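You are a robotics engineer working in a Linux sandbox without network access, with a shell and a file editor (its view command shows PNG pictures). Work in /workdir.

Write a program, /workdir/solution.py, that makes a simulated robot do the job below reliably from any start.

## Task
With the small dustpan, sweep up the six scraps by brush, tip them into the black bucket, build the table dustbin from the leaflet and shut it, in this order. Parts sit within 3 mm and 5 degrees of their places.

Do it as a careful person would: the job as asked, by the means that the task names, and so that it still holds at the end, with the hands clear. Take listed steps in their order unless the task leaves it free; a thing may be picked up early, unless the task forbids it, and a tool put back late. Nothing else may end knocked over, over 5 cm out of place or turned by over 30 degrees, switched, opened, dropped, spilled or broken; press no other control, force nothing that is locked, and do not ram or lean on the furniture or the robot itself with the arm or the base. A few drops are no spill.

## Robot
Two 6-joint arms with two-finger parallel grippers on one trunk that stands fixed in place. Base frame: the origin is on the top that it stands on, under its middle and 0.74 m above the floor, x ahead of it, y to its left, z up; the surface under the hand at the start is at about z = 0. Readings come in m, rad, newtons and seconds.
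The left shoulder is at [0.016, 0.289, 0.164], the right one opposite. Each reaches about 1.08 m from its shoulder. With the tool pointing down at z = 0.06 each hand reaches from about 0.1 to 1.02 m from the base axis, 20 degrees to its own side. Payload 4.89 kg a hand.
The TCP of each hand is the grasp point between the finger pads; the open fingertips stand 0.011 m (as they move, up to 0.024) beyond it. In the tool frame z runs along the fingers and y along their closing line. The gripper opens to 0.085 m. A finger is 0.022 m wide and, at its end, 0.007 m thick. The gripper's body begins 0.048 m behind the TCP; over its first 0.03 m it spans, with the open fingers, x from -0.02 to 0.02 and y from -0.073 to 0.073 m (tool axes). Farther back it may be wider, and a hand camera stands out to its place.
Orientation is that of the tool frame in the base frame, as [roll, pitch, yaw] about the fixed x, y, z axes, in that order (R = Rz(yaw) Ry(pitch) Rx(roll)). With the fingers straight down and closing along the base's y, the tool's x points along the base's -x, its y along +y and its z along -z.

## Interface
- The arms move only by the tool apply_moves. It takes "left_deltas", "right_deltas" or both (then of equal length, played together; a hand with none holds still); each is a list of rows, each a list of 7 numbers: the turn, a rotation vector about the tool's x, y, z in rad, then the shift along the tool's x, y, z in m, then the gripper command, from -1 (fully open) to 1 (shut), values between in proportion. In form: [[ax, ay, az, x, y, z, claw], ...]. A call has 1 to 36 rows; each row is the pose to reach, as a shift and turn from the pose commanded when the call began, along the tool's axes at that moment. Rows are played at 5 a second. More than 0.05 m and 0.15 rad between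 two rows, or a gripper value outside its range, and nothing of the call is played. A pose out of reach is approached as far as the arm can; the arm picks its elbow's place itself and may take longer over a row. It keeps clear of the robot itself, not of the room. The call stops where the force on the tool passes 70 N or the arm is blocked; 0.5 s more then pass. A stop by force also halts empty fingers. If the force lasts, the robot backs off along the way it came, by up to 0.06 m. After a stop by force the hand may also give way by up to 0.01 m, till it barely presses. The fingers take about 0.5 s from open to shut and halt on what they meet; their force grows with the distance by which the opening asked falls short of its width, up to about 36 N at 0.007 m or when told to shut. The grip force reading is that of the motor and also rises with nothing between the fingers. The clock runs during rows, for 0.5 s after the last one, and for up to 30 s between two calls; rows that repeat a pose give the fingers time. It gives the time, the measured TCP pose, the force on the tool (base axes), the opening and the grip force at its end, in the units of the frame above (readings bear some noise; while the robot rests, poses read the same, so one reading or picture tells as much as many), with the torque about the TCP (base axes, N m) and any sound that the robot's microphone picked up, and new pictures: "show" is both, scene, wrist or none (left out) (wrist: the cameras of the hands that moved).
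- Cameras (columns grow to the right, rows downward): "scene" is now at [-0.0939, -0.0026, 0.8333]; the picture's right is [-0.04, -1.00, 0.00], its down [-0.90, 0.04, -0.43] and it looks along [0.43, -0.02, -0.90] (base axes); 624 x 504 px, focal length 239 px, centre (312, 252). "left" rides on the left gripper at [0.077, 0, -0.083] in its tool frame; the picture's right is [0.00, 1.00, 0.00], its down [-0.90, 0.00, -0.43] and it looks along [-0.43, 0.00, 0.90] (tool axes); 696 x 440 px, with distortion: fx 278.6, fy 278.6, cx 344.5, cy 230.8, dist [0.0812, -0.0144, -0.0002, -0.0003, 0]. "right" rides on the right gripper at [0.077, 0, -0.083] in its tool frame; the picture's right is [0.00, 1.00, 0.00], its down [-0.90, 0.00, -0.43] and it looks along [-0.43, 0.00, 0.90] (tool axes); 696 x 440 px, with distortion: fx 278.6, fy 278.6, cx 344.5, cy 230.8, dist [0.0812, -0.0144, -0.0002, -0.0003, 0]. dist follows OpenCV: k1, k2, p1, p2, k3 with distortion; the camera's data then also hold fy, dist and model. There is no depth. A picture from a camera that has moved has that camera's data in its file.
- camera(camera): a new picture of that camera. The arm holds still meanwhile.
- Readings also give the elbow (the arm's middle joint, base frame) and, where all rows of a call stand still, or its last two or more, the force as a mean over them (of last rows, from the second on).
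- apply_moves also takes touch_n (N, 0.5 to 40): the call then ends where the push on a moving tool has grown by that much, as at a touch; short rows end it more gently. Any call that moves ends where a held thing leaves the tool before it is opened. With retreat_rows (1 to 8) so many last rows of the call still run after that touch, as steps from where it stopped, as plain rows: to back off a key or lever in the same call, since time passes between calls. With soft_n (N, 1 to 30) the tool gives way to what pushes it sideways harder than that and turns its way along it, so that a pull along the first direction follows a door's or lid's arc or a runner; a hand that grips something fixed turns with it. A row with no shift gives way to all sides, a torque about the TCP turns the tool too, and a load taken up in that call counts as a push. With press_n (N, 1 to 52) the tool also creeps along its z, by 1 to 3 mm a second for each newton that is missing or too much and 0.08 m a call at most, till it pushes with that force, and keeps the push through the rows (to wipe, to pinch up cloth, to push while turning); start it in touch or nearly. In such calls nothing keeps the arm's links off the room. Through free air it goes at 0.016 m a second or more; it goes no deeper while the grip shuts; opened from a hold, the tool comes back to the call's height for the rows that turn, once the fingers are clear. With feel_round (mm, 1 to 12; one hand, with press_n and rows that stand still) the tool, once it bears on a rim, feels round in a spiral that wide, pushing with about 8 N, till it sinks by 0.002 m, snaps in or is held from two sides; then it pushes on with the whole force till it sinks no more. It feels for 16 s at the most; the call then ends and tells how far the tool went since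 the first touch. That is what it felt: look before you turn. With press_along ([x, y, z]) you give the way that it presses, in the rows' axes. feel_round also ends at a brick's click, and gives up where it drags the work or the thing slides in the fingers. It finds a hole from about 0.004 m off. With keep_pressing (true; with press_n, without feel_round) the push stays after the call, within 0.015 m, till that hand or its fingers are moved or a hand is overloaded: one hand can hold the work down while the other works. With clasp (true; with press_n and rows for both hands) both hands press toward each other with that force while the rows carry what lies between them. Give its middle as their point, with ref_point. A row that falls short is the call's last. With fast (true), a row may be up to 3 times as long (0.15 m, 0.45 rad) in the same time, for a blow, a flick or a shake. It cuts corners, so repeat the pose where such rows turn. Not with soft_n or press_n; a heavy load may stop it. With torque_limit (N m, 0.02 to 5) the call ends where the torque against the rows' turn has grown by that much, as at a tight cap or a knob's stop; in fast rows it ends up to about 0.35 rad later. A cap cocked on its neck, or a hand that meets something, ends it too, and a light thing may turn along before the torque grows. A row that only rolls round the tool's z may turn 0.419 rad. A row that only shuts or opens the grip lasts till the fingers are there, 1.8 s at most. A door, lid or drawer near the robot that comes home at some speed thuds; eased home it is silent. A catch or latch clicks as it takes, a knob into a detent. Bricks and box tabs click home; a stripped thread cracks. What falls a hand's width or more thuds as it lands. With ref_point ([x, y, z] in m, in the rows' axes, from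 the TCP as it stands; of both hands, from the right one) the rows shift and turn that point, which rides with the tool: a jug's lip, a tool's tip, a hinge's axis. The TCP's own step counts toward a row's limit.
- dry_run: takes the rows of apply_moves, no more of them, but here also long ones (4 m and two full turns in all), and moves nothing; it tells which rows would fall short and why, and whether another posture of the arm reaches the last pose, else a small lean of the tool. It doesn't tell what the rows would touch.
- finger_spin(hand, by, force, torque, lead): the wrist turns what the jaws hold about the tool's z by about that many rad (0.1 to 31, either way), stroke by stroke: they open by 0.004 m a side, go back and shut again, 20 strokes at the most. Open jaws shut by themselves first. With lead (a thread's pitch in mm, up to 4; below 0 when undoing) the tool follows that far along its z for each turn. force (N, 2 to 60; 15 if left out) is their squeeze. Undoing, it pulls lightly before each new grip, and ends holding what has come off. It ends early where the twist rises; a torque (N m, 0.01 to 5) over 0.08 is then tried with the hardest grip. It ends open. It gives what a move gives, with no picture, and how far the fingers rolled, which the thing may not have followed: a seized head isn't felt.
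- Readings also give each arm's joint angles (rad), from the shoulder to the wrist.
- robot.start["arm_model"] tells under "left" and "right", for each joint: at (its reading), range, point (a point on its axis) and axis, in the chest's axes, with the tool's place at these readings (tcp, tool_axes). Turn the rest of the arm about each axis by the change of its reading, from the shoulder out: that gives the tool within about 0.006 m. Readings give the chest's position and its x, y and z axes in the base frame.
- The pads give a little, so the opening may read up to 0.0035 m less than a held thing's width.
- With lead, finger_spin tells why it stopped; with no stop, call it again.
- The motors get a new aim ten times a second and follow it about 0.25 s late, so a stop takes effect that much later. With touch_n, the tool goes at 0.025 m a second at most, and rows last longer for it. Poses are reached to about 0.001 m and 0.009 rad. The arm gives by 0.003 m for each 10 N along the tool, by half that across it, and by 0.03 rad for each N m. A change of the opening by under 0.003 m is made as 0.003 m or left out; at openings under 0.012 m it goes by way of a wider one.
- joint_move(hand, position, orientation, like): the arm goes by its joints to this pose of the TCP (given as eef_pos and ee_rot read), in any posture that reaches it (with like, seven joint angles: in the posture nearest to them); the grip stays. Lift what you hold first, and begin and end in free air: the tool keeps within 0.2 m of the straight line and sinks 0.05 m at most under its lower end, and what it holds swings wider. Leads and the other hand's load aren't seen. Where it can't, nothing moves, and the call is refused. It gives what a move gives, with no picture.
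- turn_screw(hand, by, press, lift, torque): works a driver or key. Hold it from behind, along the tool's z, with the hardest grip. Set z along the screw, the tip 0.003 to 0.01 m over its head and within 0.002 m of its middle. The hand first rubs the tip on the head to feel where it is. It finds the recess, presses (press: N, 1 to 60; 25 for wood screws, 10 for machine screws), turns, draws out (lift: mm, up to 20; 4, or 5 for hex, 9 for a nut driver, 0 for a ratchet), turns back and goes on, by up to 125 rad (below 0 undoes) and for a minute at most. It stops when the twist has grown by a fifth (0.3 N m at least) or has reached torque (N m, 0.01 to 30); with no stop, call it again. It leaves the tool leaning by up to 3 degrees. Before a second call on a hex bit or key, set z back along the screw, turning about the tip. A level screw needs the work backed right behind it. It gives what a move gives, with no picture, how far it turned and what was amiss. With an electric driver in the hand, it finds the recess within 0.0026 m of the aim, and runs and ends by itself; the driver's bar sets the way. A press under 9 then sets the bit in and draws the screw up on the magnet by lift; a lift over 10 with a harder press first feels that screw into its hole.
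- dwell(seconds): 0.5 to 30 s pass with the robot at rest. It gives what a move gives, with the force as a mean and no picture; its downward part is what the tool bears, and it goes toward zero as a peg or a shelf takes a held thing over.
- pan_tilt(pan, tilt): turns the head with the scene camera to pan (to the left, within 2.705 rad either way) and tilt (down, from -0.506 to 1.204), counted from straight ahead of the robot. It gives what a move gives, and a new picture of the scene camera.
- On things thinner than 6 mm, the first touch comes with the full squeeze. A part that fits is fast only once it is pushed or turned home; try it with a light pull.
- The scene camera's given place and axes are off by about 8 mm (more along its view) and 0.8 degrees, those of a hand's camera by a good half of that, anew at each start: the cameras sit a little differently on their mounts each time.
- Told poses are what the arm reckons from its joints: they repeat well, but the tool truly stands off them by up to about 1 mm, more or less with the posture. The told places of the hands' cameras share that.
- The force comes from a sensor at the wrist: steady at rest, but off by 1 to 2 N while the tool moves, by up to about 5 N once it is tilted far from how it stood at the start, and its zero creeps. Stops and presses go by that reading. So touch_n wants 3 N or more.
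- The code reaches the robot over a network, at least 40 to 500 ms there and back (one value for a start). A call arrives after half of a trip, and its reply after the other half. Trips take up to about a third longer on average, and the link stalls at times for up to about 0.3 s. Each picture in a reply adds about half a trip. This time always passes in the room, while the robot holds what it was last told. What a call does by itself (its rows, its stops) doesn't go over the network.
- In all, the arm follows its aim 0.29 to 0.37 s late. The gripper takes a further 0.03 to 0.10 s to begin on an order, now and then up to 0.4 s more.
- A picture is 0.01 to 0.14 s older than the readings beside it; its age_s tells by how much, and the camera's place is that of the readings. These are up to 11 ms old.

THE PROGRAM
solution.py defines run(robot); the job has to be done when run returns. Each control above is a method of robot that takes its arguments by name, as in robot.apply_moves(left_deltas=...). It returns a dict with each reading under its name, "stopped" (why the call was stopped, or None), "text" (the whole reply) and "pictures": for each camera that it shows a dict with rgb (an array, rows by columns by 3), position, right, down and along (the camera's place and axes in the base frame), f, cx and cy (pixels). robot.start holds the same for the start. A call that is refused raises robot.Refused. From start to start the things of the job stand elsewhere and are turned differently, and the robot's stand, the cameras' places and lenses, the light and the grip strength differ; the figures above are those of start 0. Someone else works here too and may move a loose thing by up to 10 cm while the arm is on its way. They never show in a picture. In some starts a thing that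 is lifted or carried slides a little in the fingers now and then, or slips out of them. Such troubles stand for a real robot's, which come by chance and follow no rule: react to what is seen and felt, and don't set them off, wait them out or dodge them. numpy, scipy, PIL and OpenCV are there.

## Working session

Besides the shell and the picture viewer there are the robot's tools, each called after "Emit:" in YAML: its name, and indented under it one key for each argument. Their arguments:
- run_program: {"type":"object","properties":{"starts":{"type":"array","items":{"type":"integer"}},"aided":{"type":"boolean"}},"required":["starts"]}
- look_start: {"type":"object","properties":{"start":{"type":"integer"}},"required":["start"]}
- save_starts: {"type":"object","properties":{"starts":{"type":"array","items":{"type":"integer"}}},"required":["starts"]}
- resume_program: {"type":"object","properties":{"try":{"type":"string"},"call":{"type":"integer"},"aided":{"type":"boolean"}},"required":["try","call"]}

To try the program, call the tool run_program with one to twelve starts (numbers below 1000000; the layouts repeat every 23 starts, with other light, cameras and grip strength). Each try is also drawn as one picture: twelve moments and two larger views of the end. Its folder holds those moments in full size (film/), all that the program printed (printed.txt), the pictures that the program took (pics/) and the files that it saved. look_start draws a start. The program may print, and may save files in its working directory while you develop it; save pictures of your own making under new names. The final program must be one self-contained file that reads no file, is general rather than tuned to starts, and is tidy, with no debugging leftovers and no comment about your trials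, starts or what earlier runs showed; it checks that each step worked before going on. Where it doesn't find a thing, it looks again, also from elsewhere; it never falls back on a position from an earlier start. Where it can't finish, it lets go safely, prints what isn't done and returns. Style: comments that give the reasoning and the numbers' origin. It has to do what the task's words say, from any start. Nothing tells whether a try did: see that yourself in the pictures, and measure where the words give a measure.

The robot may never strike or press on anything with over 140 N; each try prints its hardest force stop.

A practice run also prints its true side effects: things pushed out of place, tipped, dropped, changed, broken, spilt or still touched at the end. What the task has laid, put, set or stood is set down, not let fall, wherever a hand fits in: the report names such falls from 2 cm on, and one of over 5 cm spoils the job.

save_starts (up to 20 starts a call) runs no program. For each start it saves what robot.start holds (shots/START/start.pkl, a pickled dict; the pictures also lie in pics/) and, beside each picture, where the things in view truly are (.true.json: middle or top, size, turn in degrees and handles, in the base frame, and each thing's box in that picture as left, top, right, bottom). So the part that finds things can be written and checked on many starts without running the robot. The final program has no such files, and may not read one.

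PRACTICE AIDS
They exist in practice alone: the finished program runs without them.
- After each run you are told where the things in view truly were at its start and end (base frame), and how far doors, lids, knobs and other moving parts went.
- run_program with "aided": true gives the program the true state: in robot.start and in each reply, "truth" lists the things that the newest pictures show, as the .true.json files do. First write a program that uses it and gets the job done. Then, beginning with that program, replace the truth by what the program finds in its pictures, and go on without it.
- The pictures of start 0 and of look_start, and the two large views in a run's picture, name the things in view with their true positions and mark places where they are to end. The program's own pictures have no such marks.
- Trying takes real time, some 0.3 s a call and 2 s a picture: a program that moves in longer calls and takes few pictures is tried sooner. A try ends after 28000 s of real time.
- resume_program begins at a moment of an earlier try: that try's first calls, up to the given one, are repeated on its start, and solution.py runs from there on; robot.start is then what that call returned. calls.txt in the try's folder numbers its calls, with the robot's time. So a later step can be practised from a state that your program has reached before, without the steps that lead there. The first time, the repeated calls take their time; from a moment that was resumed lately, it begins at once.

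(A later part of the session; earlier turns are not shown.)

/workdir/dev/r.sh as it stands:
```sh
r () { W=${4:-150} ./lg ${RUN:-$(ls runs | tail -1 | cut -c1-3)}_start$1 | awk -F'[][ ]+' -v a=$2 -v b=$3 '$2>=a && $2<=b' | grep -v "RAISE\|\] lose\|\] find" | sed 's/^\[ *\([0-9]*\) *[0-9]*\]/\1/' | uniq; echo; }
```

```bash
cd /workdir; export OMP_NUM_THREADS=1; grep -n "locate\|fallen" runs/065_start57/log.txt | head -14 | sed 's/ \+/ /g' | cut -c1-100; sed -n '/^\[  7[0-2]/p' runs/065_start57/log.txt | sed 's/ \+/ /g' | cut -c1-260 | head; . dev/r.sh; RUN=065 r 57 150 230 190 | grep -v "travel\|hold" | head -40; ls runs/065_start57/film
```

```text
3:[ 60 83] locate shell 0.67 (258.6 184.7 0.0 y-90 t0.0) 
4:[ 60 83] locate bucket 0.79 (230.3 439.2 0.0 y-75 t0.0) 
5:[ 60 83] locate hoop 0.73 (433.7 121.3 -0.0 y90 t0.0) 
6:[ 60 83] locate plinth 0.57 (217.0 10.8 0.0 y-18 t0.0) 
7:[ 60 83] locate collar 0.51 (477.4 416.4 0.0 y31 t0.0) 
8:[ 60 83] locate pan 0.52 (160.2 -467.4 0.0 y-66 t0.0) 
9:[ 60 83] locate brush 0.54 (434.6 -292.0 0.0 y-10 t0.0) 
10:[ 60 83] locate roll 0.56 (395.9 8.5 0.0 y62 t0.0) 
11:[ 60 83] locate roll 0.53 (371.4 -106.8 0.0 y-86 t0.0) 
12:[ 60 83] locate pod 0.68 (355.0 227.7 -0.0 y-1 t0.0) 
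13:[ 60 83] locate comb 0.64 (477.7 -209.0 -0.0 y-85 t0.0) 
14:[ 60 83] locate hook 0.55 (552.1 -246.0 -0.0 y128 t0.0) 
15:[ 60 83] locate label 0.56 (92.0 -133.7 9.6 y-6 t90.0) 
32:[ 105 218] locate roll 0.52 (403.9 -387.7 0.0 y-88 t0.0) 
[ 72 134] scraps pic 15 [(247, -238), (239, -166), (299, -194), (369, -214), (315, -252), (341, -150)]
[ 72 134] ==== 1 sweep the scraps into the bucket (real 327s)
[ 72 134] set_up 0.0
[ 72 134] put_aside roll
[ 72 134] close_on roll <right w60 c0.38 at[ 0. 0. 30.] lean0>
159 feel left True left [-0.3 -1.1 -5.2] F [1. 0. 2.]
163 fu pan pic34 0.33/338 d[-6.9 -2.8 0. ] 1.7deg (162.3 -222.1 -0.0 y103 t0.0) 
163 brush_in 0.0
163 close_on brush <right w34 c0.33 at[-3. 0. 55.] lean15>
171 fu brush pic35 0.60/125 d[1. 0.3 0. ] 0.0deg (435.6 -291.7 0.0 y-10 t0.0) 
175 fu brush pic36 0.51/108 d[ 0.3 0.9 -0. ] 0.2deg (436.1 -290.6 -0.0 y-10 t0.2) 
200 fu pan pic40 NOT 0.30/843 d[0. 0. 0.] 0.0deg (162.3 -222.1 -0.0 y103 t0.0) 
224 locate pan 0.65 (173.5 -216.5 21.2 y104 t10.4) 
224 scraps pic 44 [(-61, -95), (-43, -58), (-49, -181)]

00_0s.png
01_73s.png
02_307s.png
03_586s.png
04_991s.png
05_1499s.png
06_2054s.png
07_3121s.png
08_3648s.png
09_4258s.png
10_5238s.png
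11_6012s.png
```

View /workdir/runs/065_start57/film.png

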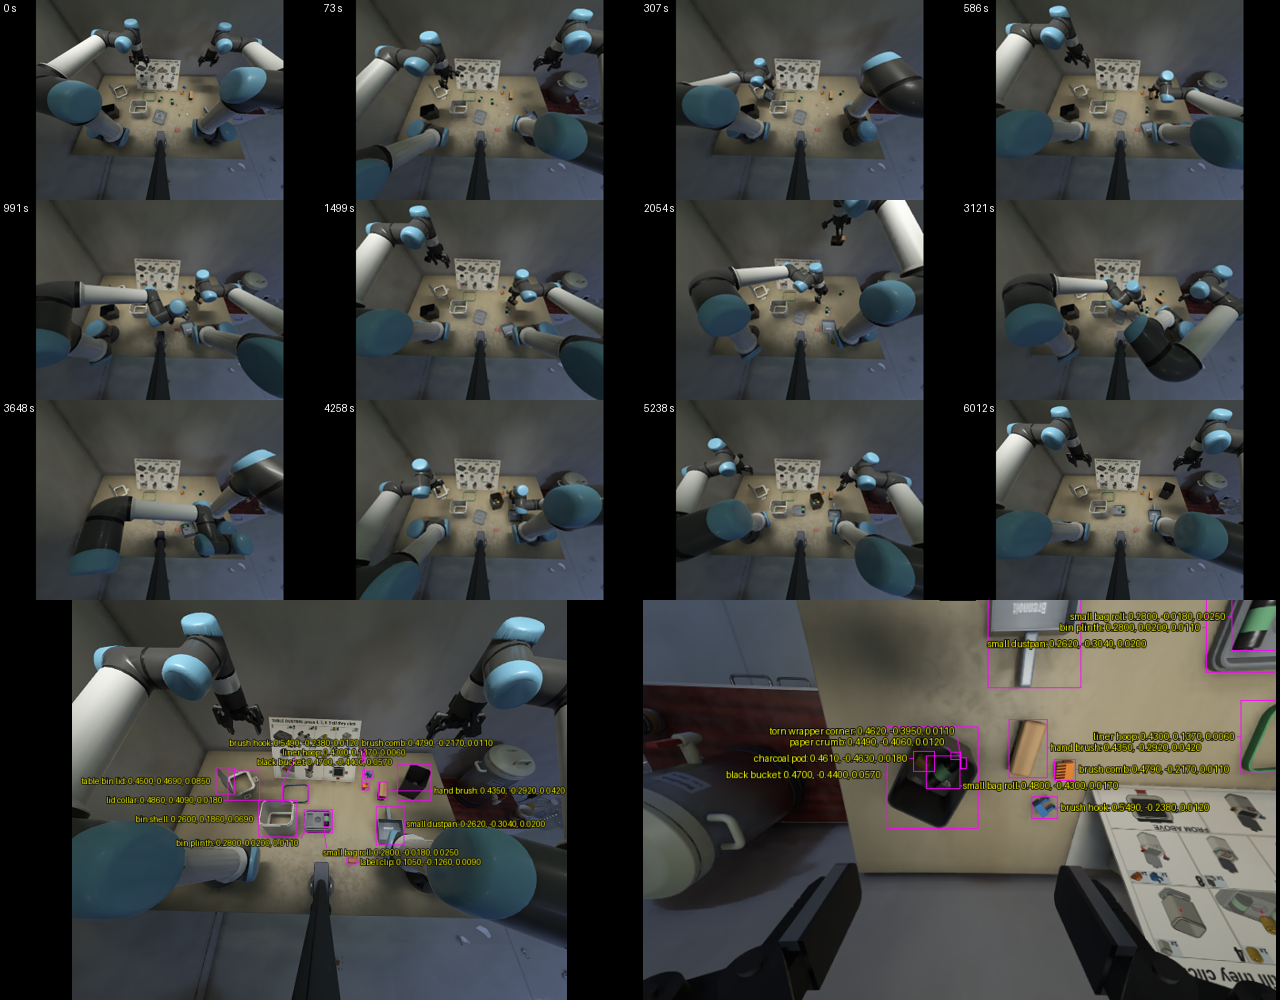

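```bash
cd /workdir; wc -l src/*.py; cat dev/r.sh; diff -rq src src_065; ps aux | grep python | head
```

```text
   119 src/10_geometry.py
   153 src/20_body.py
   107 src/30_rig.py
   113 src/40_shapes.py
    68 src/41_parts.py
   273 src/50_sight.py
    43 src/52_calibration.py
   309 src/54_search.py
    90 src/56_grasps.py
   256 src/60_mover.py
   207 src/62_watcher.py
   613 src/64_handler.py
   314 src/70_sweep.py
   260 src/80_build.py
    25 src/90_run.py
  2950 total
r () { W=${4:-150} ./lg ${RUN:-$(ls runs | tail -1 | cut -c1-3)}_start$1 | awk -F'[][ ]+' -v a=$2 -v b=$3 '$2>=a && $2<=b' | grep -v "RAISE\|\] lose\|\] find" | sed 's/^\[ *\([0-9]*\) *[0-9]*\]/\1/' | uniq; echo; }
agent    21755  0.0  0.0   4320  2652 ?        S    13:30   0:00 grep python
```

```bash
cd /workdir; cat src/70_sweep.py
```

```text
# ---------------------------------------------------------------------------------------
# Sweeping. The pan stands on the table before the scraps. Strokes are given in the pan's
# frame, as rows of x, y and heading of the brush; heading 0 leads straight into the pan.
# ---------------------------------------------------------------------------------------

SCRAPS, SCRAP_RADIUS = 6, 0.009
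BRISTLES = np.array([0.0385, 0.014])      # half their width and depth
MOUTH, DEEPEST = -0.045, 0.042            # where the brush runs straight from, and where it stops


def strokes_from(starts, headings):
    """Strokes that curve from these starts to the pan's mouth and then run straight in."""
    mouth, t = np.array([0, MOUTH]), np.linspace(0, 1, 40)[:, None, None]
    starts = np.minimum(starts, (np.inf, MOUTH - 0.015))
    handle = 0.4 * norm(mouth - starts)[:, None]
    second, third = starts + handle * np.column_stack([-np.sin(headings), np.cos(headings)]), mouth - handle * (0, 1)
    curve = (1 - t) ** 3 * starts + 3 * t * (1 - t) ** 2 * second + 3 * t * t * (1 - t) * third + t ** 3 * mouth
    places = np.concatenate([curve, np.linspace(mouth, (0, DEEPEST), 19)[1:, None] + 0 * starts])
    way = np.gradient(places, axis=0)
    return np.dstack([places, np.arctan2(-way[..., 0], way[..., 1])]).transpose(1, 0, 2)


def bearing_of(scraps):
    """The heading that pushes scraps toward the pan's mouth."""
    return np.arctan2(scraps[:, 0], np.maximum(-scraps[:, 1], 0.02))


def strokes_for(scraps, turned=1.0, back=0.04, aside=0.0):
    """A stroke for each scrap, which begins so far behind it."""
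    headings = bearing_of(scraps) * turned
    sine, cosine = np.sin(headings), np.cos(headings)
    return strokes_from(scraps + np.column_stack([back * sine + aside * cosine, aside * sine - back * cosine]), headings)


def brush_poses(pan, stroke):
    """The bristles skim the table, and rise with the 3 mm of the pan's ramp."""
    return np.array([pan @ flat(x, y, heading, np.interp(y, (-0.017, 0.005), (0.0005, 0.004))) for x, y, heading in stroke])


def beside_brush(spots, rows):
    """Where spots (stroke, spot, xy) lie across and along the brush, and those two directions."""
    side = np.column_stack([np.cos(rows[:, 2]), np.sin(rows[:, 2])])[:, None]
    ahead = side[..., ::-1] * (-1, 1)
    return dot(spots - rows[:, None, :2], side), dot(spots - rows[:, None, :2], ahead), side, ahead


def brushed(spots, strokes):
    """Where scraps (stroke, scrap, xy) end up, if they are discs that the brush and each other push."""
    for rows in strokes.transpose(1, 0, 2):
        across, along, side, ahead = beside_brush(spots, rows)
        forward, sideways = BRISTLES[1] + SCRAP_RADIUS - along, BRISTLES[0] + SCRAP_RADIUS - np.abs(across)
        met = (forward > 0) & (along > -BRISTLES[1]) & (sideways > 0)
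        glancing = sideways < 0.8 * SCRAP_RADIUS
        spots = spots + (met * ~glancing * forward)[..., None] * ahead + (met * glancing * sideways * np.sign(across))[..., None] * side
        between = spots[:, :, None] - spots[:, None]
        spots = spots + (between * (np.maximum(2 * SCRAP_RADIUS / (norm(between) + 1e-6) - 1, 0) / 2)[..., None]).sum(2)
    return spots


def work_left(spots):
    """About how many more strokes' worth each scrap is. One that is wider of the middle than
    0.046 m at the lip fouls the pan's wall, and one beside the pan is lost for this round."""
    x, y = np.abs(spots[..., 0]), spots[..., 1]
    wide = np.maximum(x - 0.025 - 0.6 * np.maximum(-0.03 - y, 0), 0)
    return np.where((y > 0.03) & (x < 0.046), 0, 1 + 30 * np.minimum(wide, 0.05) + 2 * ((y > -0.012) & (x > 0.046)))


class Sweeper(Handler):
    """Sweeps the scraps into the pan and tips them into the bucket."""

    def __init__(self, robot):
        super().__init__(robot)
        self.tips_due = 0      # how often the pan is still to be tipped, unless it is seen to be empty

    def scraps(self):
        return [thing for thing in self.things if thing.name == "scrap"]

    def litter(self, views, middle, size, least):
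        return Chart(views, self.table, middle, size, 0.002).litter(self.in_sight(*self.scraps()), least)

    def look_for_scraps(self, spot, count, pan=None):
        """Looks closely at the table round a spot, and notes the scraps that lie there now, and
        where the pan stands, which a stroke may have shoved."""
        views = self.look_at(spot, 0.27, count, (15, 30, 45))
        if not views:
            return
        if pan and not self.follow_up(pan, views, ON_TABLE, least=FOUND):
            self.lose(pan)
        # A thing that has been moved, even by a little, would pass for scraps.
        found = np.reshape(self.litter(views, spot[:2], 0.4, 0.6), (-1, 3))
        for thing in self.others(pan, *self.scraps(), *self.load.values()):
            if thing.loose and distance_to([thing], found, 0.04).min(initial=1) < 0.025 and not self.follow_up(thing, views, ON_TABLE):
                self.lose(thing)
        self.catch_up()
        found = [place for place in self.litter(views, spot[:2], 0.4, 0.6) if norm(place - spot) < 0.17]
        self.things = self.others(*[scrap for scrap in self.scraps() if norm(scrap.pose[:3, 3] - spot) < 0.17])
        self.things += [Thing("scrap", SCRAP, shift(*place)) for place in found]

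    def find_scraps(self, views):
        """Whatever looks like a scrap in pictures of the whole table gets a closer look."""
        self.things = self.others(*self.scraps())
        self.catch_up()
        suspects = np.array(self.litter(views, self.table.pose[:2, 3], (0.78, 1.28), 0.55)).reshape(-1, 3)
        for _ in range(6):
            if len(suspects) and len(self.scraps()) < SCRAPS:
                spot = suspects[norm(suspects - suspects[0]) < 0.14].mean(0)
                self.look_for_scraps(spot, 3)
                suspects = suspects[norm(suspects - spot) > 0.14]

    def pan_places(self, heap):
        """Where the pan could stand for a heap of scraps: a cost, its pose, poses that the brush
        would pass through and the loose things that are in the way of either."""
        pan, brush = self.named("pan"), self.named("brush")
        things = self.others(pan, brush, *self.scraps())
        for heading, gap, aside in itertools.product(np.arange(0, 360, 15) * DEG, (0.05, 0.07), (0, -0.02, 0.02)):
            spots = apply(turn(z=-heading), heap)
            pose = turn(z=heading) @ shift((spots[:, 0].min() + spots[:, 0].max()) / 2 + aside, spots[:, 1].max() + gap)
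            spots, under = apply(inverse(pose), heap)[:, :2], apply(pose, PAN.skin)
            on_table = inland(self.table.pose, under).min() > 0.01
            if not on_table or distance_to([brush] + self.scraps(), under, 0.02).min() < 0.008 or from_feet(under).min() < 0.015:
                continue
            # Beside the robot's feet a scrap has to be taken with the end of the brush.
            keys = []
            for spot in spots:
                options = [brush_poses(pose, strokes_for(spot[None], aside=off)[0, :40:13]) for off in (0, -0.022, 0.022)]
                keys += [poses for poses in options if from_feet(carried(poses, BRUSH.skin[::3])).min() > 0.008][:1]
            if keys:
                cost = 0.5 * work_left(spots).sum() + np.abs(bearing_of(spots)).max() + 3 * (len(spots) - len(keys))
                # A stroke may shove the pan by 0.07 m, and should not take it toward the robot then.
                cost += 8 * max(0.12 - apply(pose, (0, 0.07, 0))[0], 0)
                cost += 0.5 * (self.tips_due and abs(wrap(heading - yaw_of(pan.pose))) < 0.5)
                keys = np.concatenate(keys + [brush_poses(pose, [(0, DEEPEST, 0)])])
                swept = np.concatenate([under, carried(keys, BRUSH.skin[::3]).reshape(-1, 3)])
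                met = [thing for thing in things if distance_to([thing], swept, 0.02).min() < 0.008]
                if all(thing.loose for thing in met):
                    yield cost + sum(0.4 + 8 * thing.shape.radius for thing in met), pose, keys, met

    def plan_sweep(self, heap):
        """The best of the pan's places at which the hands can work: its pose, the brush's tracks
        and the things to be cleared away. None, if there is none."""
        pan, brush = self.named("pan"), self.named("brush")
        least, best = np.inf, None
        for cost, pose, keys, met in sorted(self.pan_places(heap), key=lambda place: place[0]):
            tracks = [Track(np.array([shift(z=0.04) @ keys[0], *keys]) @ turn(z=flip), False, 0) for flip in FLIPS]
            for thing, use, moved in ((pan, [lowering(pose)], []), (brush, tracks, [(pan, pose)])):
                with self.supposing(moved, met + self.scraps()):
                    cost += self.effort(thing, use) if cost < least else 0
            if cost < least:
                least, best = cost, (pose, tracks, met)
        return best

    def tipping(self, bucket):
        """The tracks that tip the pan over a long wall of a bucket at this pose. The lip, 110 mm
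        wide, stays 7 mm over the mouth of 112 by 92 mm, and a little short of its middle."""
        return [Track([bucket @ flat(0, 0, flip, 0.121 + height) @ shift(y=0.01) @ turn(x=angle * DEG) for angle, height in
                       ((-8, 0.035), (0, 0.004), (15, 0), (30, 0), (45, 0), (60, 0), (72, 0))], False, 0) for flip in FLIPS]

    def ready_bucket(self):
        """Moves the bucket if the pan cannot be tipped into it where it stands."""
        pan, bucket = self.named("pan"), self.named("bucket")

        def effort(pose):
            with self.supposing([(bucket, pose)], self.scraps()):
                tracks = [track for track in self.tipping(pose)
                          if distance_to(self.others(pan, bucket), carried(np.array(track.poses), PAN.skin), 0.03).min() > 0.01]
                return self.effort(pan, tracks) if tracks else np.inf

        if effort(bucket.pose) > DETOUR + 1:
            places = sorted(((effort(pose), pose) for pose in self.free_places(bucket, near=np.array([0.35, 0.1, 0]), count=6)),
                            key=lambda place: place[0])
            if np.isinf(places[0][0]):
                raise NoWay("there is no place for the bucket at which the pan could be tipped")
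            self.bring(bucket, [lowering(pose, cost=cost) for cost, pose in places[:8] if np.isfinite(cost)])

    def stroke(self, hand, flip):
        """Makes the stroke that promises to leave the least work. Returns whether there was one."""
        pan, brush = self.named("pan"), self.load[hand]
        spots = apply(inverse(pan.pose), [scrap.pose[:3, 3] for scrap in self.scraps()])[:, :2]
        near = spots[(norm(spots) < 0.3) & (spots[:, 1] < 0.01)]
        if not len(near):
            return False
        count = 500
        strokes = strokes_for(near[RANDOM.integers(len(near), size=count)], *RANDOM.uniform((0, 0.032, -0.028), (1.8, 0.06, 0.028), (count, 3)).T)
        # The brush must come down beside the scraps, for it flicks away one that it lands on.
        across, along = beside_brush(spots[None], strokes[:, 0])[:2]
        strokes = strokes[outside(np.abs(across) - BRISTLES[0], np.abs(along) - BRISTLES[1]).min(1) > SCRAP_RADIUS + 0.007]
        # The scraps' places are known to some 3 mm, so each stroke is tried on several guesses.
        left = np.mean([work_left(brushed(spots + RANDOM.normal(0, 0.003, spots.shape) + 0 * strokes[:, :1, :2], strokes)).sum(1)
                        for _ in range(4)], 0)
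        cost = left + 0.25 * np.abs(np.diff(strokes[..., 2])).sum(1)
        things, load = self.others(brush, *self.scraps()), self.load_points(hand)
        for i in [i for i in np.argsort(cost) if left[i] < work_left(spots).sum() - 0.3][:80]:
            tools = brush_poses(pan.pose, strokes[i]) @ turn(z=flip) @ inverse(self.hold[hand])
            before = np.concatenate([[shift(z=0.035) @ tools[0]], tools[:40:3]])
            if (self.slack(hand, tools[::3], self.gap(hand), things, WORK).min() > 0
                    and distance_to(things, carried(before, load), 0.02).min() > 0.005 and from_feet(carried(before, load)).min() > 0.005):
                try:
                    self.travel(hand, before[0], then=tools[::8])
                except NoWay:
                    continue
                self.check_load(hand, self.look(hand))
                # The pads take in 20 mm of the block, so a brush that keeps sliding has to be taken anew in time.
                if apart(self.hold[hand], inverse(self.grasp[hand].pose))[0] > 0.007:
                    raise Trouble("the brush has slid down in the fingers")
                tools = brush_poses(pan.pose, strokes[i]) @ turn(z=flip) @ inverse(self.hold[hand])
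                # Bristles that are a few mm too high wedge a scrap against the lip, so the table is felt for.
                self.glide(hand, shift(z=0.006) @ tools[0], 0.2)
                if self.feel(hand, shift(z=-0.005) @ tools[0], MM, 3):
                    tools = shift(z=self.pose(hand)[2, 3] + 0.0005 - tools[0][2, 3]) @ tools
                self.glide(hand, tools[0], 0.2)
                self.follow(hand, tools[1:40], 0.2)
                # A slow push jams scraps against the lip; a brisk one, at 30 mm a row, takes them over it.
                self.tips_due = 2
                self.play(hand, [*tools[45::6], tools[-1]])
                # Backing off first frees the bristles, so that they lift no scrap.
                self.glide(hand, pan.pose @ shift(0, -0.012, 0.002) @ inverse(pan.pose) @ tools[-1], 0.15)
                self.glide(hand, shift(z=0.06) @ self.pose(hand), 0.3)
                return True
        return False

    def brush_in(self, tracks, whim):
        """Strokes and looks in turn, for as long as that gets scraps into the pan."""
        pan, brush = self.named("pan"), self.named("brush")
        way = self.take(brush, tracks, whim)
        flip = math.pi * (way.track is tracks[1])
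        for _ in range(10):
            before = pan.pose.copy()
            self.look_for_scraps(apply(pan.pose, (0, -0.08, 0)), 3, pan)
            # A scrap that has jammed against the lip, and shoved the pan, would do so again from the same side.
            if not self.scraps() or apart(before, pan.pose)[0] > 0.025 or not self.stroke(way.hand, flip):
                break
        self.stow(brush)

    def tip(self, whim):
        pan, bucket = self.named("pan"), self.named("bucket")
        self.stand_up(bucket)
        self.ready_bucket()
        way = self.take(pan, self.tipping(bucket.pose), whim)
        hand, poses = way.hand, np.array(way.track.poses)
        self.travel(hand, poses[0] @ inverse(self.hold[hand]), then=poses @ inverse(self.hold[hand]))
        view, before = self.look(hand), bucket.pose.copy()
        self.check_load(hand, view)
        # Where the pan hides the bucket, the other hand has to look.
        if not (self.follow_up(bucket, [view], ON_TABLE)
                or self.follow_up(bucket, self.look_at(bucket.middle(), 0.3, 2, (50, 65)), ON_TABLE)):
            self.lose(bucket)
            raise Trouble("the bucket is not where it was")
        tools = bucket.pose @ inverse(before) @ poses @ inverse(self.hold[hand])
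        self.travel(hand, tools[0], then=tools)
        # A shake along the pan's floor loosens what still clings.
        shake = shift(*0.008 * poses[-1][:3, 1]) @ tools[-1]
        self.follow(hand, lines(tools), 0.35)
        self.play(hand, [shake, tools[-1]] * 3 + [tools[-1]] * 2)
        self.follow(hand, lines(tools[::-1]), 0.7)
        self.tips_due -= 1
        self.stow(pan)
        if self.pan_is_empty():
            self.tips_due = 0
        else:
            print("Something seems to have stayed in the pan.")

    def pan_is_empty(self):
        """Scraps show as fine detail on the pan's floor, where glare and shade are smooth: 0.05 to 0.1
        in every picture, against 0.03 at most. The print on the floor is left out."""
        self.catch_up()
        pan, (x, y), details = self.named("pan"), np.mgrid[-46:47, 25:94], []
        views = self.look_at(apply(pan.pose, (0, 0.06, 0)), 0.24, 3, (10, 25))
        self.follow_up(pan, views, ON_TABLE)
        floor = apply(pan.pose, np.dstack([x, y, np.full_like(x, 4)]) * MM)
        for view in views:
            shown = ~hidden(floor.reshape(-1, 3), view.camera[:3, 3], [pan] + view.fingers).reshape(x.shape)
            shown = ndimage.binary_erosion(shown, iterations=3, border_value=1) & ((np.abs(x) > 25) | (np.abs(y - 72) > 9))
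            brightness = sample(view.tones, view.pixels(floor))[..., 0]
            details.append(ndimage.gaussian_filter(np.abs(brightness - ndimage.gaussian_filter(brightness, 1.5)) * shown, 4).max())
        return min(details, default=0) < 0.04

    def set_up(self, _):
        """Clears the way to a heap of scraps and sets the pan before it. Returns the brush's tracks."""
        pan, brush = self.named("pan"), self.named("brush")
        self.catch_up()
        spots = np.array([scrap.pose[:3, 3] for scrap in self.scraps()])
        together = norm(spots[:, None] - spots) < 0.16
        plan = next(filter(None, map(self.plan_sweep, [spots[together[together.sum(1).argmax()]], *spots[:, None]])), None)
        if not plan:
            raise NoWay("there is no place from which to sweep the scraps up")
        pose, tracks, blockers = plan
        self.reserved["sweeping"] = [pan.twin(pose)] + [brush.twin(key) for key in tracks[0].poses]
        for thing in blockers:
            self.put_aside(thing)
        self.bring(pan, [lowering(pose)])
        return tracks

    def survey(self):
        self.find_scraps(super().survey())

    def sweep(self):
        """The pan goes from heap to heap, and is tipped only when the whole table is seen to be clean."""
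        if not self.scraps():
            self.find_scraps(self.scan())
        if not self.scraps() and not self.homes:
            raise Stuck("no scraps are to be seen")
        for _ in range(10):
            if self.scraps():
                self.persist(functools.partial(self.brush_in, self.persist(self.set_up)))
                del self.reserved["sweeping"]
            elif self.tips_due:
                self.persist(self.tip)
            else:
                return self.toppled.clear()
            if not self.scraps():
                self.find_scraps(self.scan())
        raise Stuck(f"{len(self.scraps())} scraps are still on the table")
```

```bash
cd /workdir; . dev/r.sh; RUN=065 r 57 1780 2300 170 | cut -c1-190 | head -150
```

```text
1790 fu pan pic277 0.60/849 d[-1.4 -1.4 0. ] 0.2deg (56.1 -247.4 0.0 y-75 t0.0) 
1790 scraps pic 277 [(0, -52)]
1801 hold brush pic278 0.66/89 0.63/89 d[ 0.3 0.4 -0. ] r[-0.2 -0.2 -0.1] (-36.2 -271.4 35.2 y-75 t0.3) 
1803 feel right True left [-0.5 0.1 -4.3] F [ 2. -0. 2.]
1808 stroke True
1826 fu pan pic281 0.62/767 d[4.4 1.2 0. ] 0.4deg (60.3 -245.6 0.0 y-75 t0.0) 
1826 scraps pic 281 []
1826 put_back brush
1826 put right to(435.6 -291.7 0.0 y-10 t0.0)
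1835 hold brush pic282 0.71/89 0.73/89 d[0.5 0.2 0.1] r[-0.2 0.4 0.1] (434.9 -292.1 25.1 y-11 t0.5) 
1837 feel right True left [-0.2 -0.3 -4. ] F [ 1. -1. 3.]
1841 fu brush pic283 0.63/125 d[-1.2 1.9 0. ] 1.1deg (434.4 -289.9 0.0 y-9 t0.0) 
1841 scan
1874 tip 0.0
1874 bring bucket
1874 close_on bucket <left w3 c1.39 at[ 2. 48. 120.] lean15>
1882 fu bucket pic292 0.92/104 d[ 0.3 -0.9 0. ] 0.0deg (230.5 438.3 0.0 y-75 t0.0) 
1886 fu bucket pic293 0.77/83 d[-1. -0.1 0.3] 0.2deg (228.9 438.2 0.4 y-75 t0.2) 
1888 hold bucket pic294 0.90/82 0.90/82 d[-0. 0.3 0.3] r[-0.4 -0.1 -0. ] (229.5 438.6 24.7 y-75 t0.3) 
1888 put left to(350.0 -140.0 0.0 y15 t0.0)
1895 hold bucket pic295 0.80/82 0.89/82 d[1.1 0.8 0.7] r[-0.6 -0.1 0.2] (348.7 -139.3 24.9 y15 t0.3) 
1897 feel left True left [ 0.3 0.5 -4.4] F [-0. 1. 1.]
1901 fu bucket pic296 0.89/105 d[-0.8 -0.7 0. ] 0.2deg (349.2 -140.7 -0.0 y16 t0.0) 
1901 close_on pan <right w18 c0.89 at[ 0. 126. 43.] lean42>
1909 fu pan pic297 0.59/331 d[3.5 1.8 0. ] 0.2deg (63.9 -244.1 0.0 y-75 t0.0) 
1911 fu pan pic298 0.59/331 d[0.1 0. 0. ] 0.1deg (64.1 -244.2 0.0 y-75 t0.0) 
1915 fu pan pic299 0.50/309 d[-0. 0.6 0.1] 0.4deg (64.3 -244.2 -0.0 y-75 t0.1) 
1917 hold pan pic300 0.79/268 0.80/268 d[ 0.3 -0.5 0.2] r[ 0.2 -0.1 -0. ] (64.2 -244.6 24.6 y-75 t0.2) 
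1924 hold pan pic301 0.70/268 0.69/268 d[ 0.1 -0.3 0.5] r[ 0.2 -0.3 0. ] (352.4 -150.1 155.2 y-165 t7.6) 
1924 fu bucket pic301 0.67/60 d[ 1.3 -0.3 0. ] 0.1deg (350.5 -141.0 0.0 y16 t0.0) 
1927 HEARD thud, thud
1929 put_back pan
1931 PRINT LEANT the right upper arm leant on something, up to 21 N
1931 TEXT [] left (454.4 276.1 379.5 y-91 t179.6) q[ 0.02 -0.22 0. 1.68 1.47 1.57 -0.33] right (313.4 -335.6 183.4 y-33 t150.6) q[-0.32 -0.31 0. 2.21 1.4 1.46 0.15
1931 PRINT Trouble: the right hand fell 0.006 m and 0.06 rad short.
1933 PRINT LEANT the right upper arm leant on something, up to 54 N
1934 PRINT LEANT the right upper arm leant on something, up to 40 N
1935 PRINT LEANT the right upper arm leant on something, up to 30 N
1935 feel right True left [ 3.8 -2.5 -34.8] F [ 5. 7. -2.]
1936 PRINT LEANT the right upper arm leant on something, up to 10 N
1937 PRINT LEANT the right upper arm leant on something, up to 10 N
1938 STOPPED stopped in row 6 (right hand): the held thing left the tool; the commanded pose is now the measured one
1938 PRINT LEANT the right upper arm leant on something, up to 17 N
1938 PRINT Trouble: the right hand stopped in row 6 (right hand): the held thing left the tool; the commanded pose is now the measured one.
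1938 tip 0.25
1938 close_on pan <right w18 c1.10 at[ 0. 141. 43.] lean42>
1940 PRINT LEANT the right upper arm leant on something, up to 6 N
1942 fu pan pic302 NOT 0.21/329 d[0. 0. 0.] 0.0deg (60.2 -241.7 24.8 y-76 t1.2) 
1942 PRINT Trouble: the pan is not where it was.
1942 tip 0.5
1958 locate pan 0.49 (70.7 -211.2 0.0 y-99 t0.0) 
1958 close_on pan <right w18 c0.95 at[ 0. 126. 43.] lean42>
1963 fu pan pic307 0.59/331 d[-2.3 0.5 0. ] 0.1deg (68.3 -210.9 0.0 y-98 t0.0) 
1967 fu pan pic308 0.54/282 d[0. 0. 0.2] 0.3deg (68.5 -209.9 0.2 y-98 t0.3) 
1969 hold pan pic309 0.81/262 0.81/262 d[ 0. -0.1 -0.2] r[-0. 0.1 0. ] (68.5 -210.2 25.3 y-98 t0.3) 
1976 hold pan pic310 0.72/262 0.72/262 d[-0.2 -0.3 0.3] r[-0. -0.4 0.1] (352.6 -150.4 155.7 y-164 t7.6) 
1976 fu bucket pic310 0.66/60 d[-0.6 3.6 0. ] 1.3deg (349.9 -137.4 -0.0 y17 t0.0) 
1981 put_back pan
1985 PRINT LEANT the right upper arm leant on something, up to 6 N
1986 PRINT LEANT the right upper arm leant on something, up to 5 N
1987 feel right True left [ 1.7 0.4 -16.9] F [ 1. 0. -1.]
1990 bring pan
2007 locate pan 0.53 (66.8 -211.1 0.0 y-99 t0.0) 
2007 close_on pan <right w18 c0.44 at[ 0. 123. 44.] lean15>
2012 fu pan pic315 0.53/212 d[ 1.5 -0.3 0. ] 0.0deg (68.3 -211.4 0.0 y-99 t0.0) 
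2016 fu pan pic316 0.61/97 d[-1.6 0.1 0.1] 0.1deg (66.6 -211.0 0.7 y-98 t0.3) 
2018 hold pan pic317 0.75/97 0.77/97 d[-0.4 -0. -0.3] r[-0.1 -0. 0.1] (65.8 -211.3 26.1 y-98 t0.4) 
2018 put right to(159.2 -467.6 -0.0 y-77 t0.0)
2020 PRINT LEANT the right upper arm leant on something, up to 5 N
2021 PRINT LEANT the right upper arm leant on something, up to 5 N
2026 hold pan pic318 0.46/97 0.48/97 d[-0.1 0.2 -0.2] r[ 0.6 -0.1 -0.1] (158.8 -466.4 26.7 y-77 t1.1) 
2028 feel right True left [ 0.3 -1. -4. ] F [3. 0. 2.]
2032 fu pan pic319 0.42/226 d[ 6.1 -0.9 0. ] 4.4deg (167.0 -474.8 0.0 y-73 t0.0) 
2038 DRY right hand would fall short: row 33, 34, 35, 36 (row 33: the arm would meet the robot's body; short by 0.004 m and 0.087 rad; no clear posture reaches the
2046 fu pan pic322 0.32/1067 d[-5.7 5.2 0. ] 3.0deg (160.2 -465.4 0.0 y-76 t0.0) 
2046 pan empty True pic 322
2046 scan
2093 scraps pic 333 [(108, -305)]
2093 set_up 0.0
2093 bring pan
2093 close_on pan <right w18 c0.26 at[ 0. 123. 44.] lean15>
2098 fu pan pic334 0.58/321 d[ 6. -3.5 0. ] 5.2deg (164.6 -461.4 0.0 y-81 t0.0) 
2100 fu pan pic335 0.61/321 d[-0.2 0.2 0. ] 0.0deg (164.4 -461.1 0.0 y-81 t0.0) 
2104 fu pan pic336 0.48/293 d[-0.2 -0.2 0. ] 0.4deg (164.2 -459.9 -0.6 y-81 t0.4) 
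2106 hold pan pic337 0.75/257 0.75/257 d[-0. -0. 0.2] r[-0. -0. 0.1] (164.3 -460.0 23.7 y-81 t0.5) 
2106 put right to(178.0 -304.5 0.0 y-90 t0.0)
2110 hold pan pic338 0.70/257 0.70/257 d[ 0.3 -0.1 0.2] r[-0.1 -0.1 0.2] (177.7 -303.7 25.3 y-90 t0.2) 
2112 feel right True left [ 0.1 -0.8 -4.7] F [ 2. -0. 2.]
2116 fu pan pic339 0.60/321 d[0.8 0.3 0. ] 0.3deg (178.9 -303.8 -0.0 y-90 t0.0) 
2116 brush_in 0.0
2116 close_on brush <right w34 c0.79 at[-7. 0. 54.] lean30>
2121 fu brush pic340 0.66/119 d[ 0.4 -0. 0. ] 0.2deg (434.8 -289.9 0.0 y-9 t0.0) 
2125 fu brush pic341 0.48/99 d[ 0.1 0.5 -0.1] 0.9deg (435.0 -288.9 -0.1 y-8 t0.2) 
2127 hold brush pic342 0.62/88 0.56/88 d[-0.1 0.5 0. ] r[-0.1 -0. 0.1] (435.0 -288.7 24.1 y-8 t0.2) 
2147 fu pan pic345 0.61/908 d[-2.2 -1.1 0. ] 0.0deg (176.7 -305.0 0.0 y-90 t0.0) 
2147 scraps pic 345 []
2147 put_back brush
2147 put right to(435.6 -291.7 0.0 y-10 t0.0)
2154 hold brush pic346 0.45/88 0.59/88 SLID d[ 1.6 -0. 3.4] r[ 0.4 -1.4 0.5] (436.6 -292.1 21.1 y-11 t1.5) 
2156 hold brush pic347 0.56/88 0.55/88 d[-0.1 -0. 0.1] r[-0.1 -0.2 -0.1] (435.4 -292.2 25.0 y-10 t0.3) 
2158 feel right True left [-0. 0.2 -4.1] F [2. 0. 3.]
2162 fu brush pic348 0.62/119 d[-0.1 -0.4 0. ] 0.3deg (435.5 -292.1 -0.0 y-11 t0.0) 
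2162 scan
2195 ==== 2 lay the plinth (real 6082s)
2195 site (280.0 20.0 0.0 y-90 t0.0) []
2195 bring plinth
2195 close_on plinth <left w49 c0.43 at[ 0. 0. 35.] lean0>
2200 fu plinth pic357 0.70/547 d[-0.3 0.2 0. ] 0.1deg (216.7 11.0 0.0 y-18 t0.0) 
2204 fu plinth pic358 0.62/391 d[-0.5 0.5 0.3] 0.1deg (216.6 11.2 0.3 y-18 t0.3) 
2206 hold plinth pic359 0.91/378 0.91/378 d[-0.2 0.4 -0. ] r[-0. 0. 0.] (215.9 11.7 24.6 y-18 t0.1) 
2206 put left to(280.0 20.0 0.0 y-90 t0.0)
2210 hold plinth pic360 0.85/378 0.85/378 d[-0.3 -0.9 -0.2] r[0.1 0.1 0. ] (279.9 18.5 25.3 y-90 t0.3) 
2212 feel left True left [ 0.2 -0.4 -5.1] F [ 1. -1. -2.]
2216 fu plinth pic361 0.71/542 d[-0.3 -0.4 0. ] 0.0deg (279.7 19.6 0.0 y-90 t0.0) 
2216 ==== 3 lay the rolls in (real 6124s)
2216 seat roll 0.01
2216 close_on roll <right w60 c0.61 at[ 0. 0. 33.] lean0>
2224 fu roll pic362 0.51/150 d[-0.1 -0.5 0. ] 0.8deg (478.8 -410.7 -0.0 y-134 t0.0) 
2228 fu roll pic363 0.61/144 d[0.7 0.8 0. ] 0.6deg (479.8 -410.4 0.1 y-133 t0.3) 
2230 hold roll pic364 0.66/131 0.68/131 d[-0. 0.4 0.1] r[-0.2 -0.1 0.1] (480.3 -410.7 25.1 y-133 t0.5) 
2230 put right to(279.7 -18.7 12.0 y-90 t0.0) plinth
2237 hold roll pic365 0.73/131 0.74/131 d[-0.2 0.5 0. ] r[-0.5 -0.3 0. ] (280.7 -18.6 46.9 y-90 t0.4) 
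2237 sight 0.48/455 0.48/457 d[0.8 1.2] 0.4deg
2240 feel right True left [ 0.2 -0.6 -4.5] F [2. 0. 2.]
2257 fu plinth pic368 0.45/1603 d[0.2 0.1 0. ] 0.2deg (279.9 19.7 -0.0 y-90 t0.0) 
2257 sits True pic 368 0.55/492 0.60/496 (280.2 -19.3 12.0 y-90 t0.0) [0.7 0.2 0. ]
2257 seat roll 0.01
2257 close_on roll <left w60 c0.77 at[ 0. 0. 30.] lean0>
2262 fu roll pic369 NOT 0.11/150 d[-0. -0. 0.] 0.0deg (395.9 8.5 -0.0 y62 t0.0) 
2262 PRINT Trouble: the roll is not where it was.
2290 locate roll 0.28 (499.0 148.8 -0.0 y-2 t0.0) 
2290 fallen roll pic 373 0.42 (280.0 -169.0 138.1 y68 t73.8) 6s
2290 bring roll
2290 close_on roll <right w25 c1.97 at[ 0. 5. 31.] lean15>
2295 fu roll pic374 NOT 0.23/180 d[ 0. 0. -0.] 0.0deg (280.0 -169.0 138.1 y68 t73.8) 
2295 PRINT Trouble: the roll is not where it was.
```

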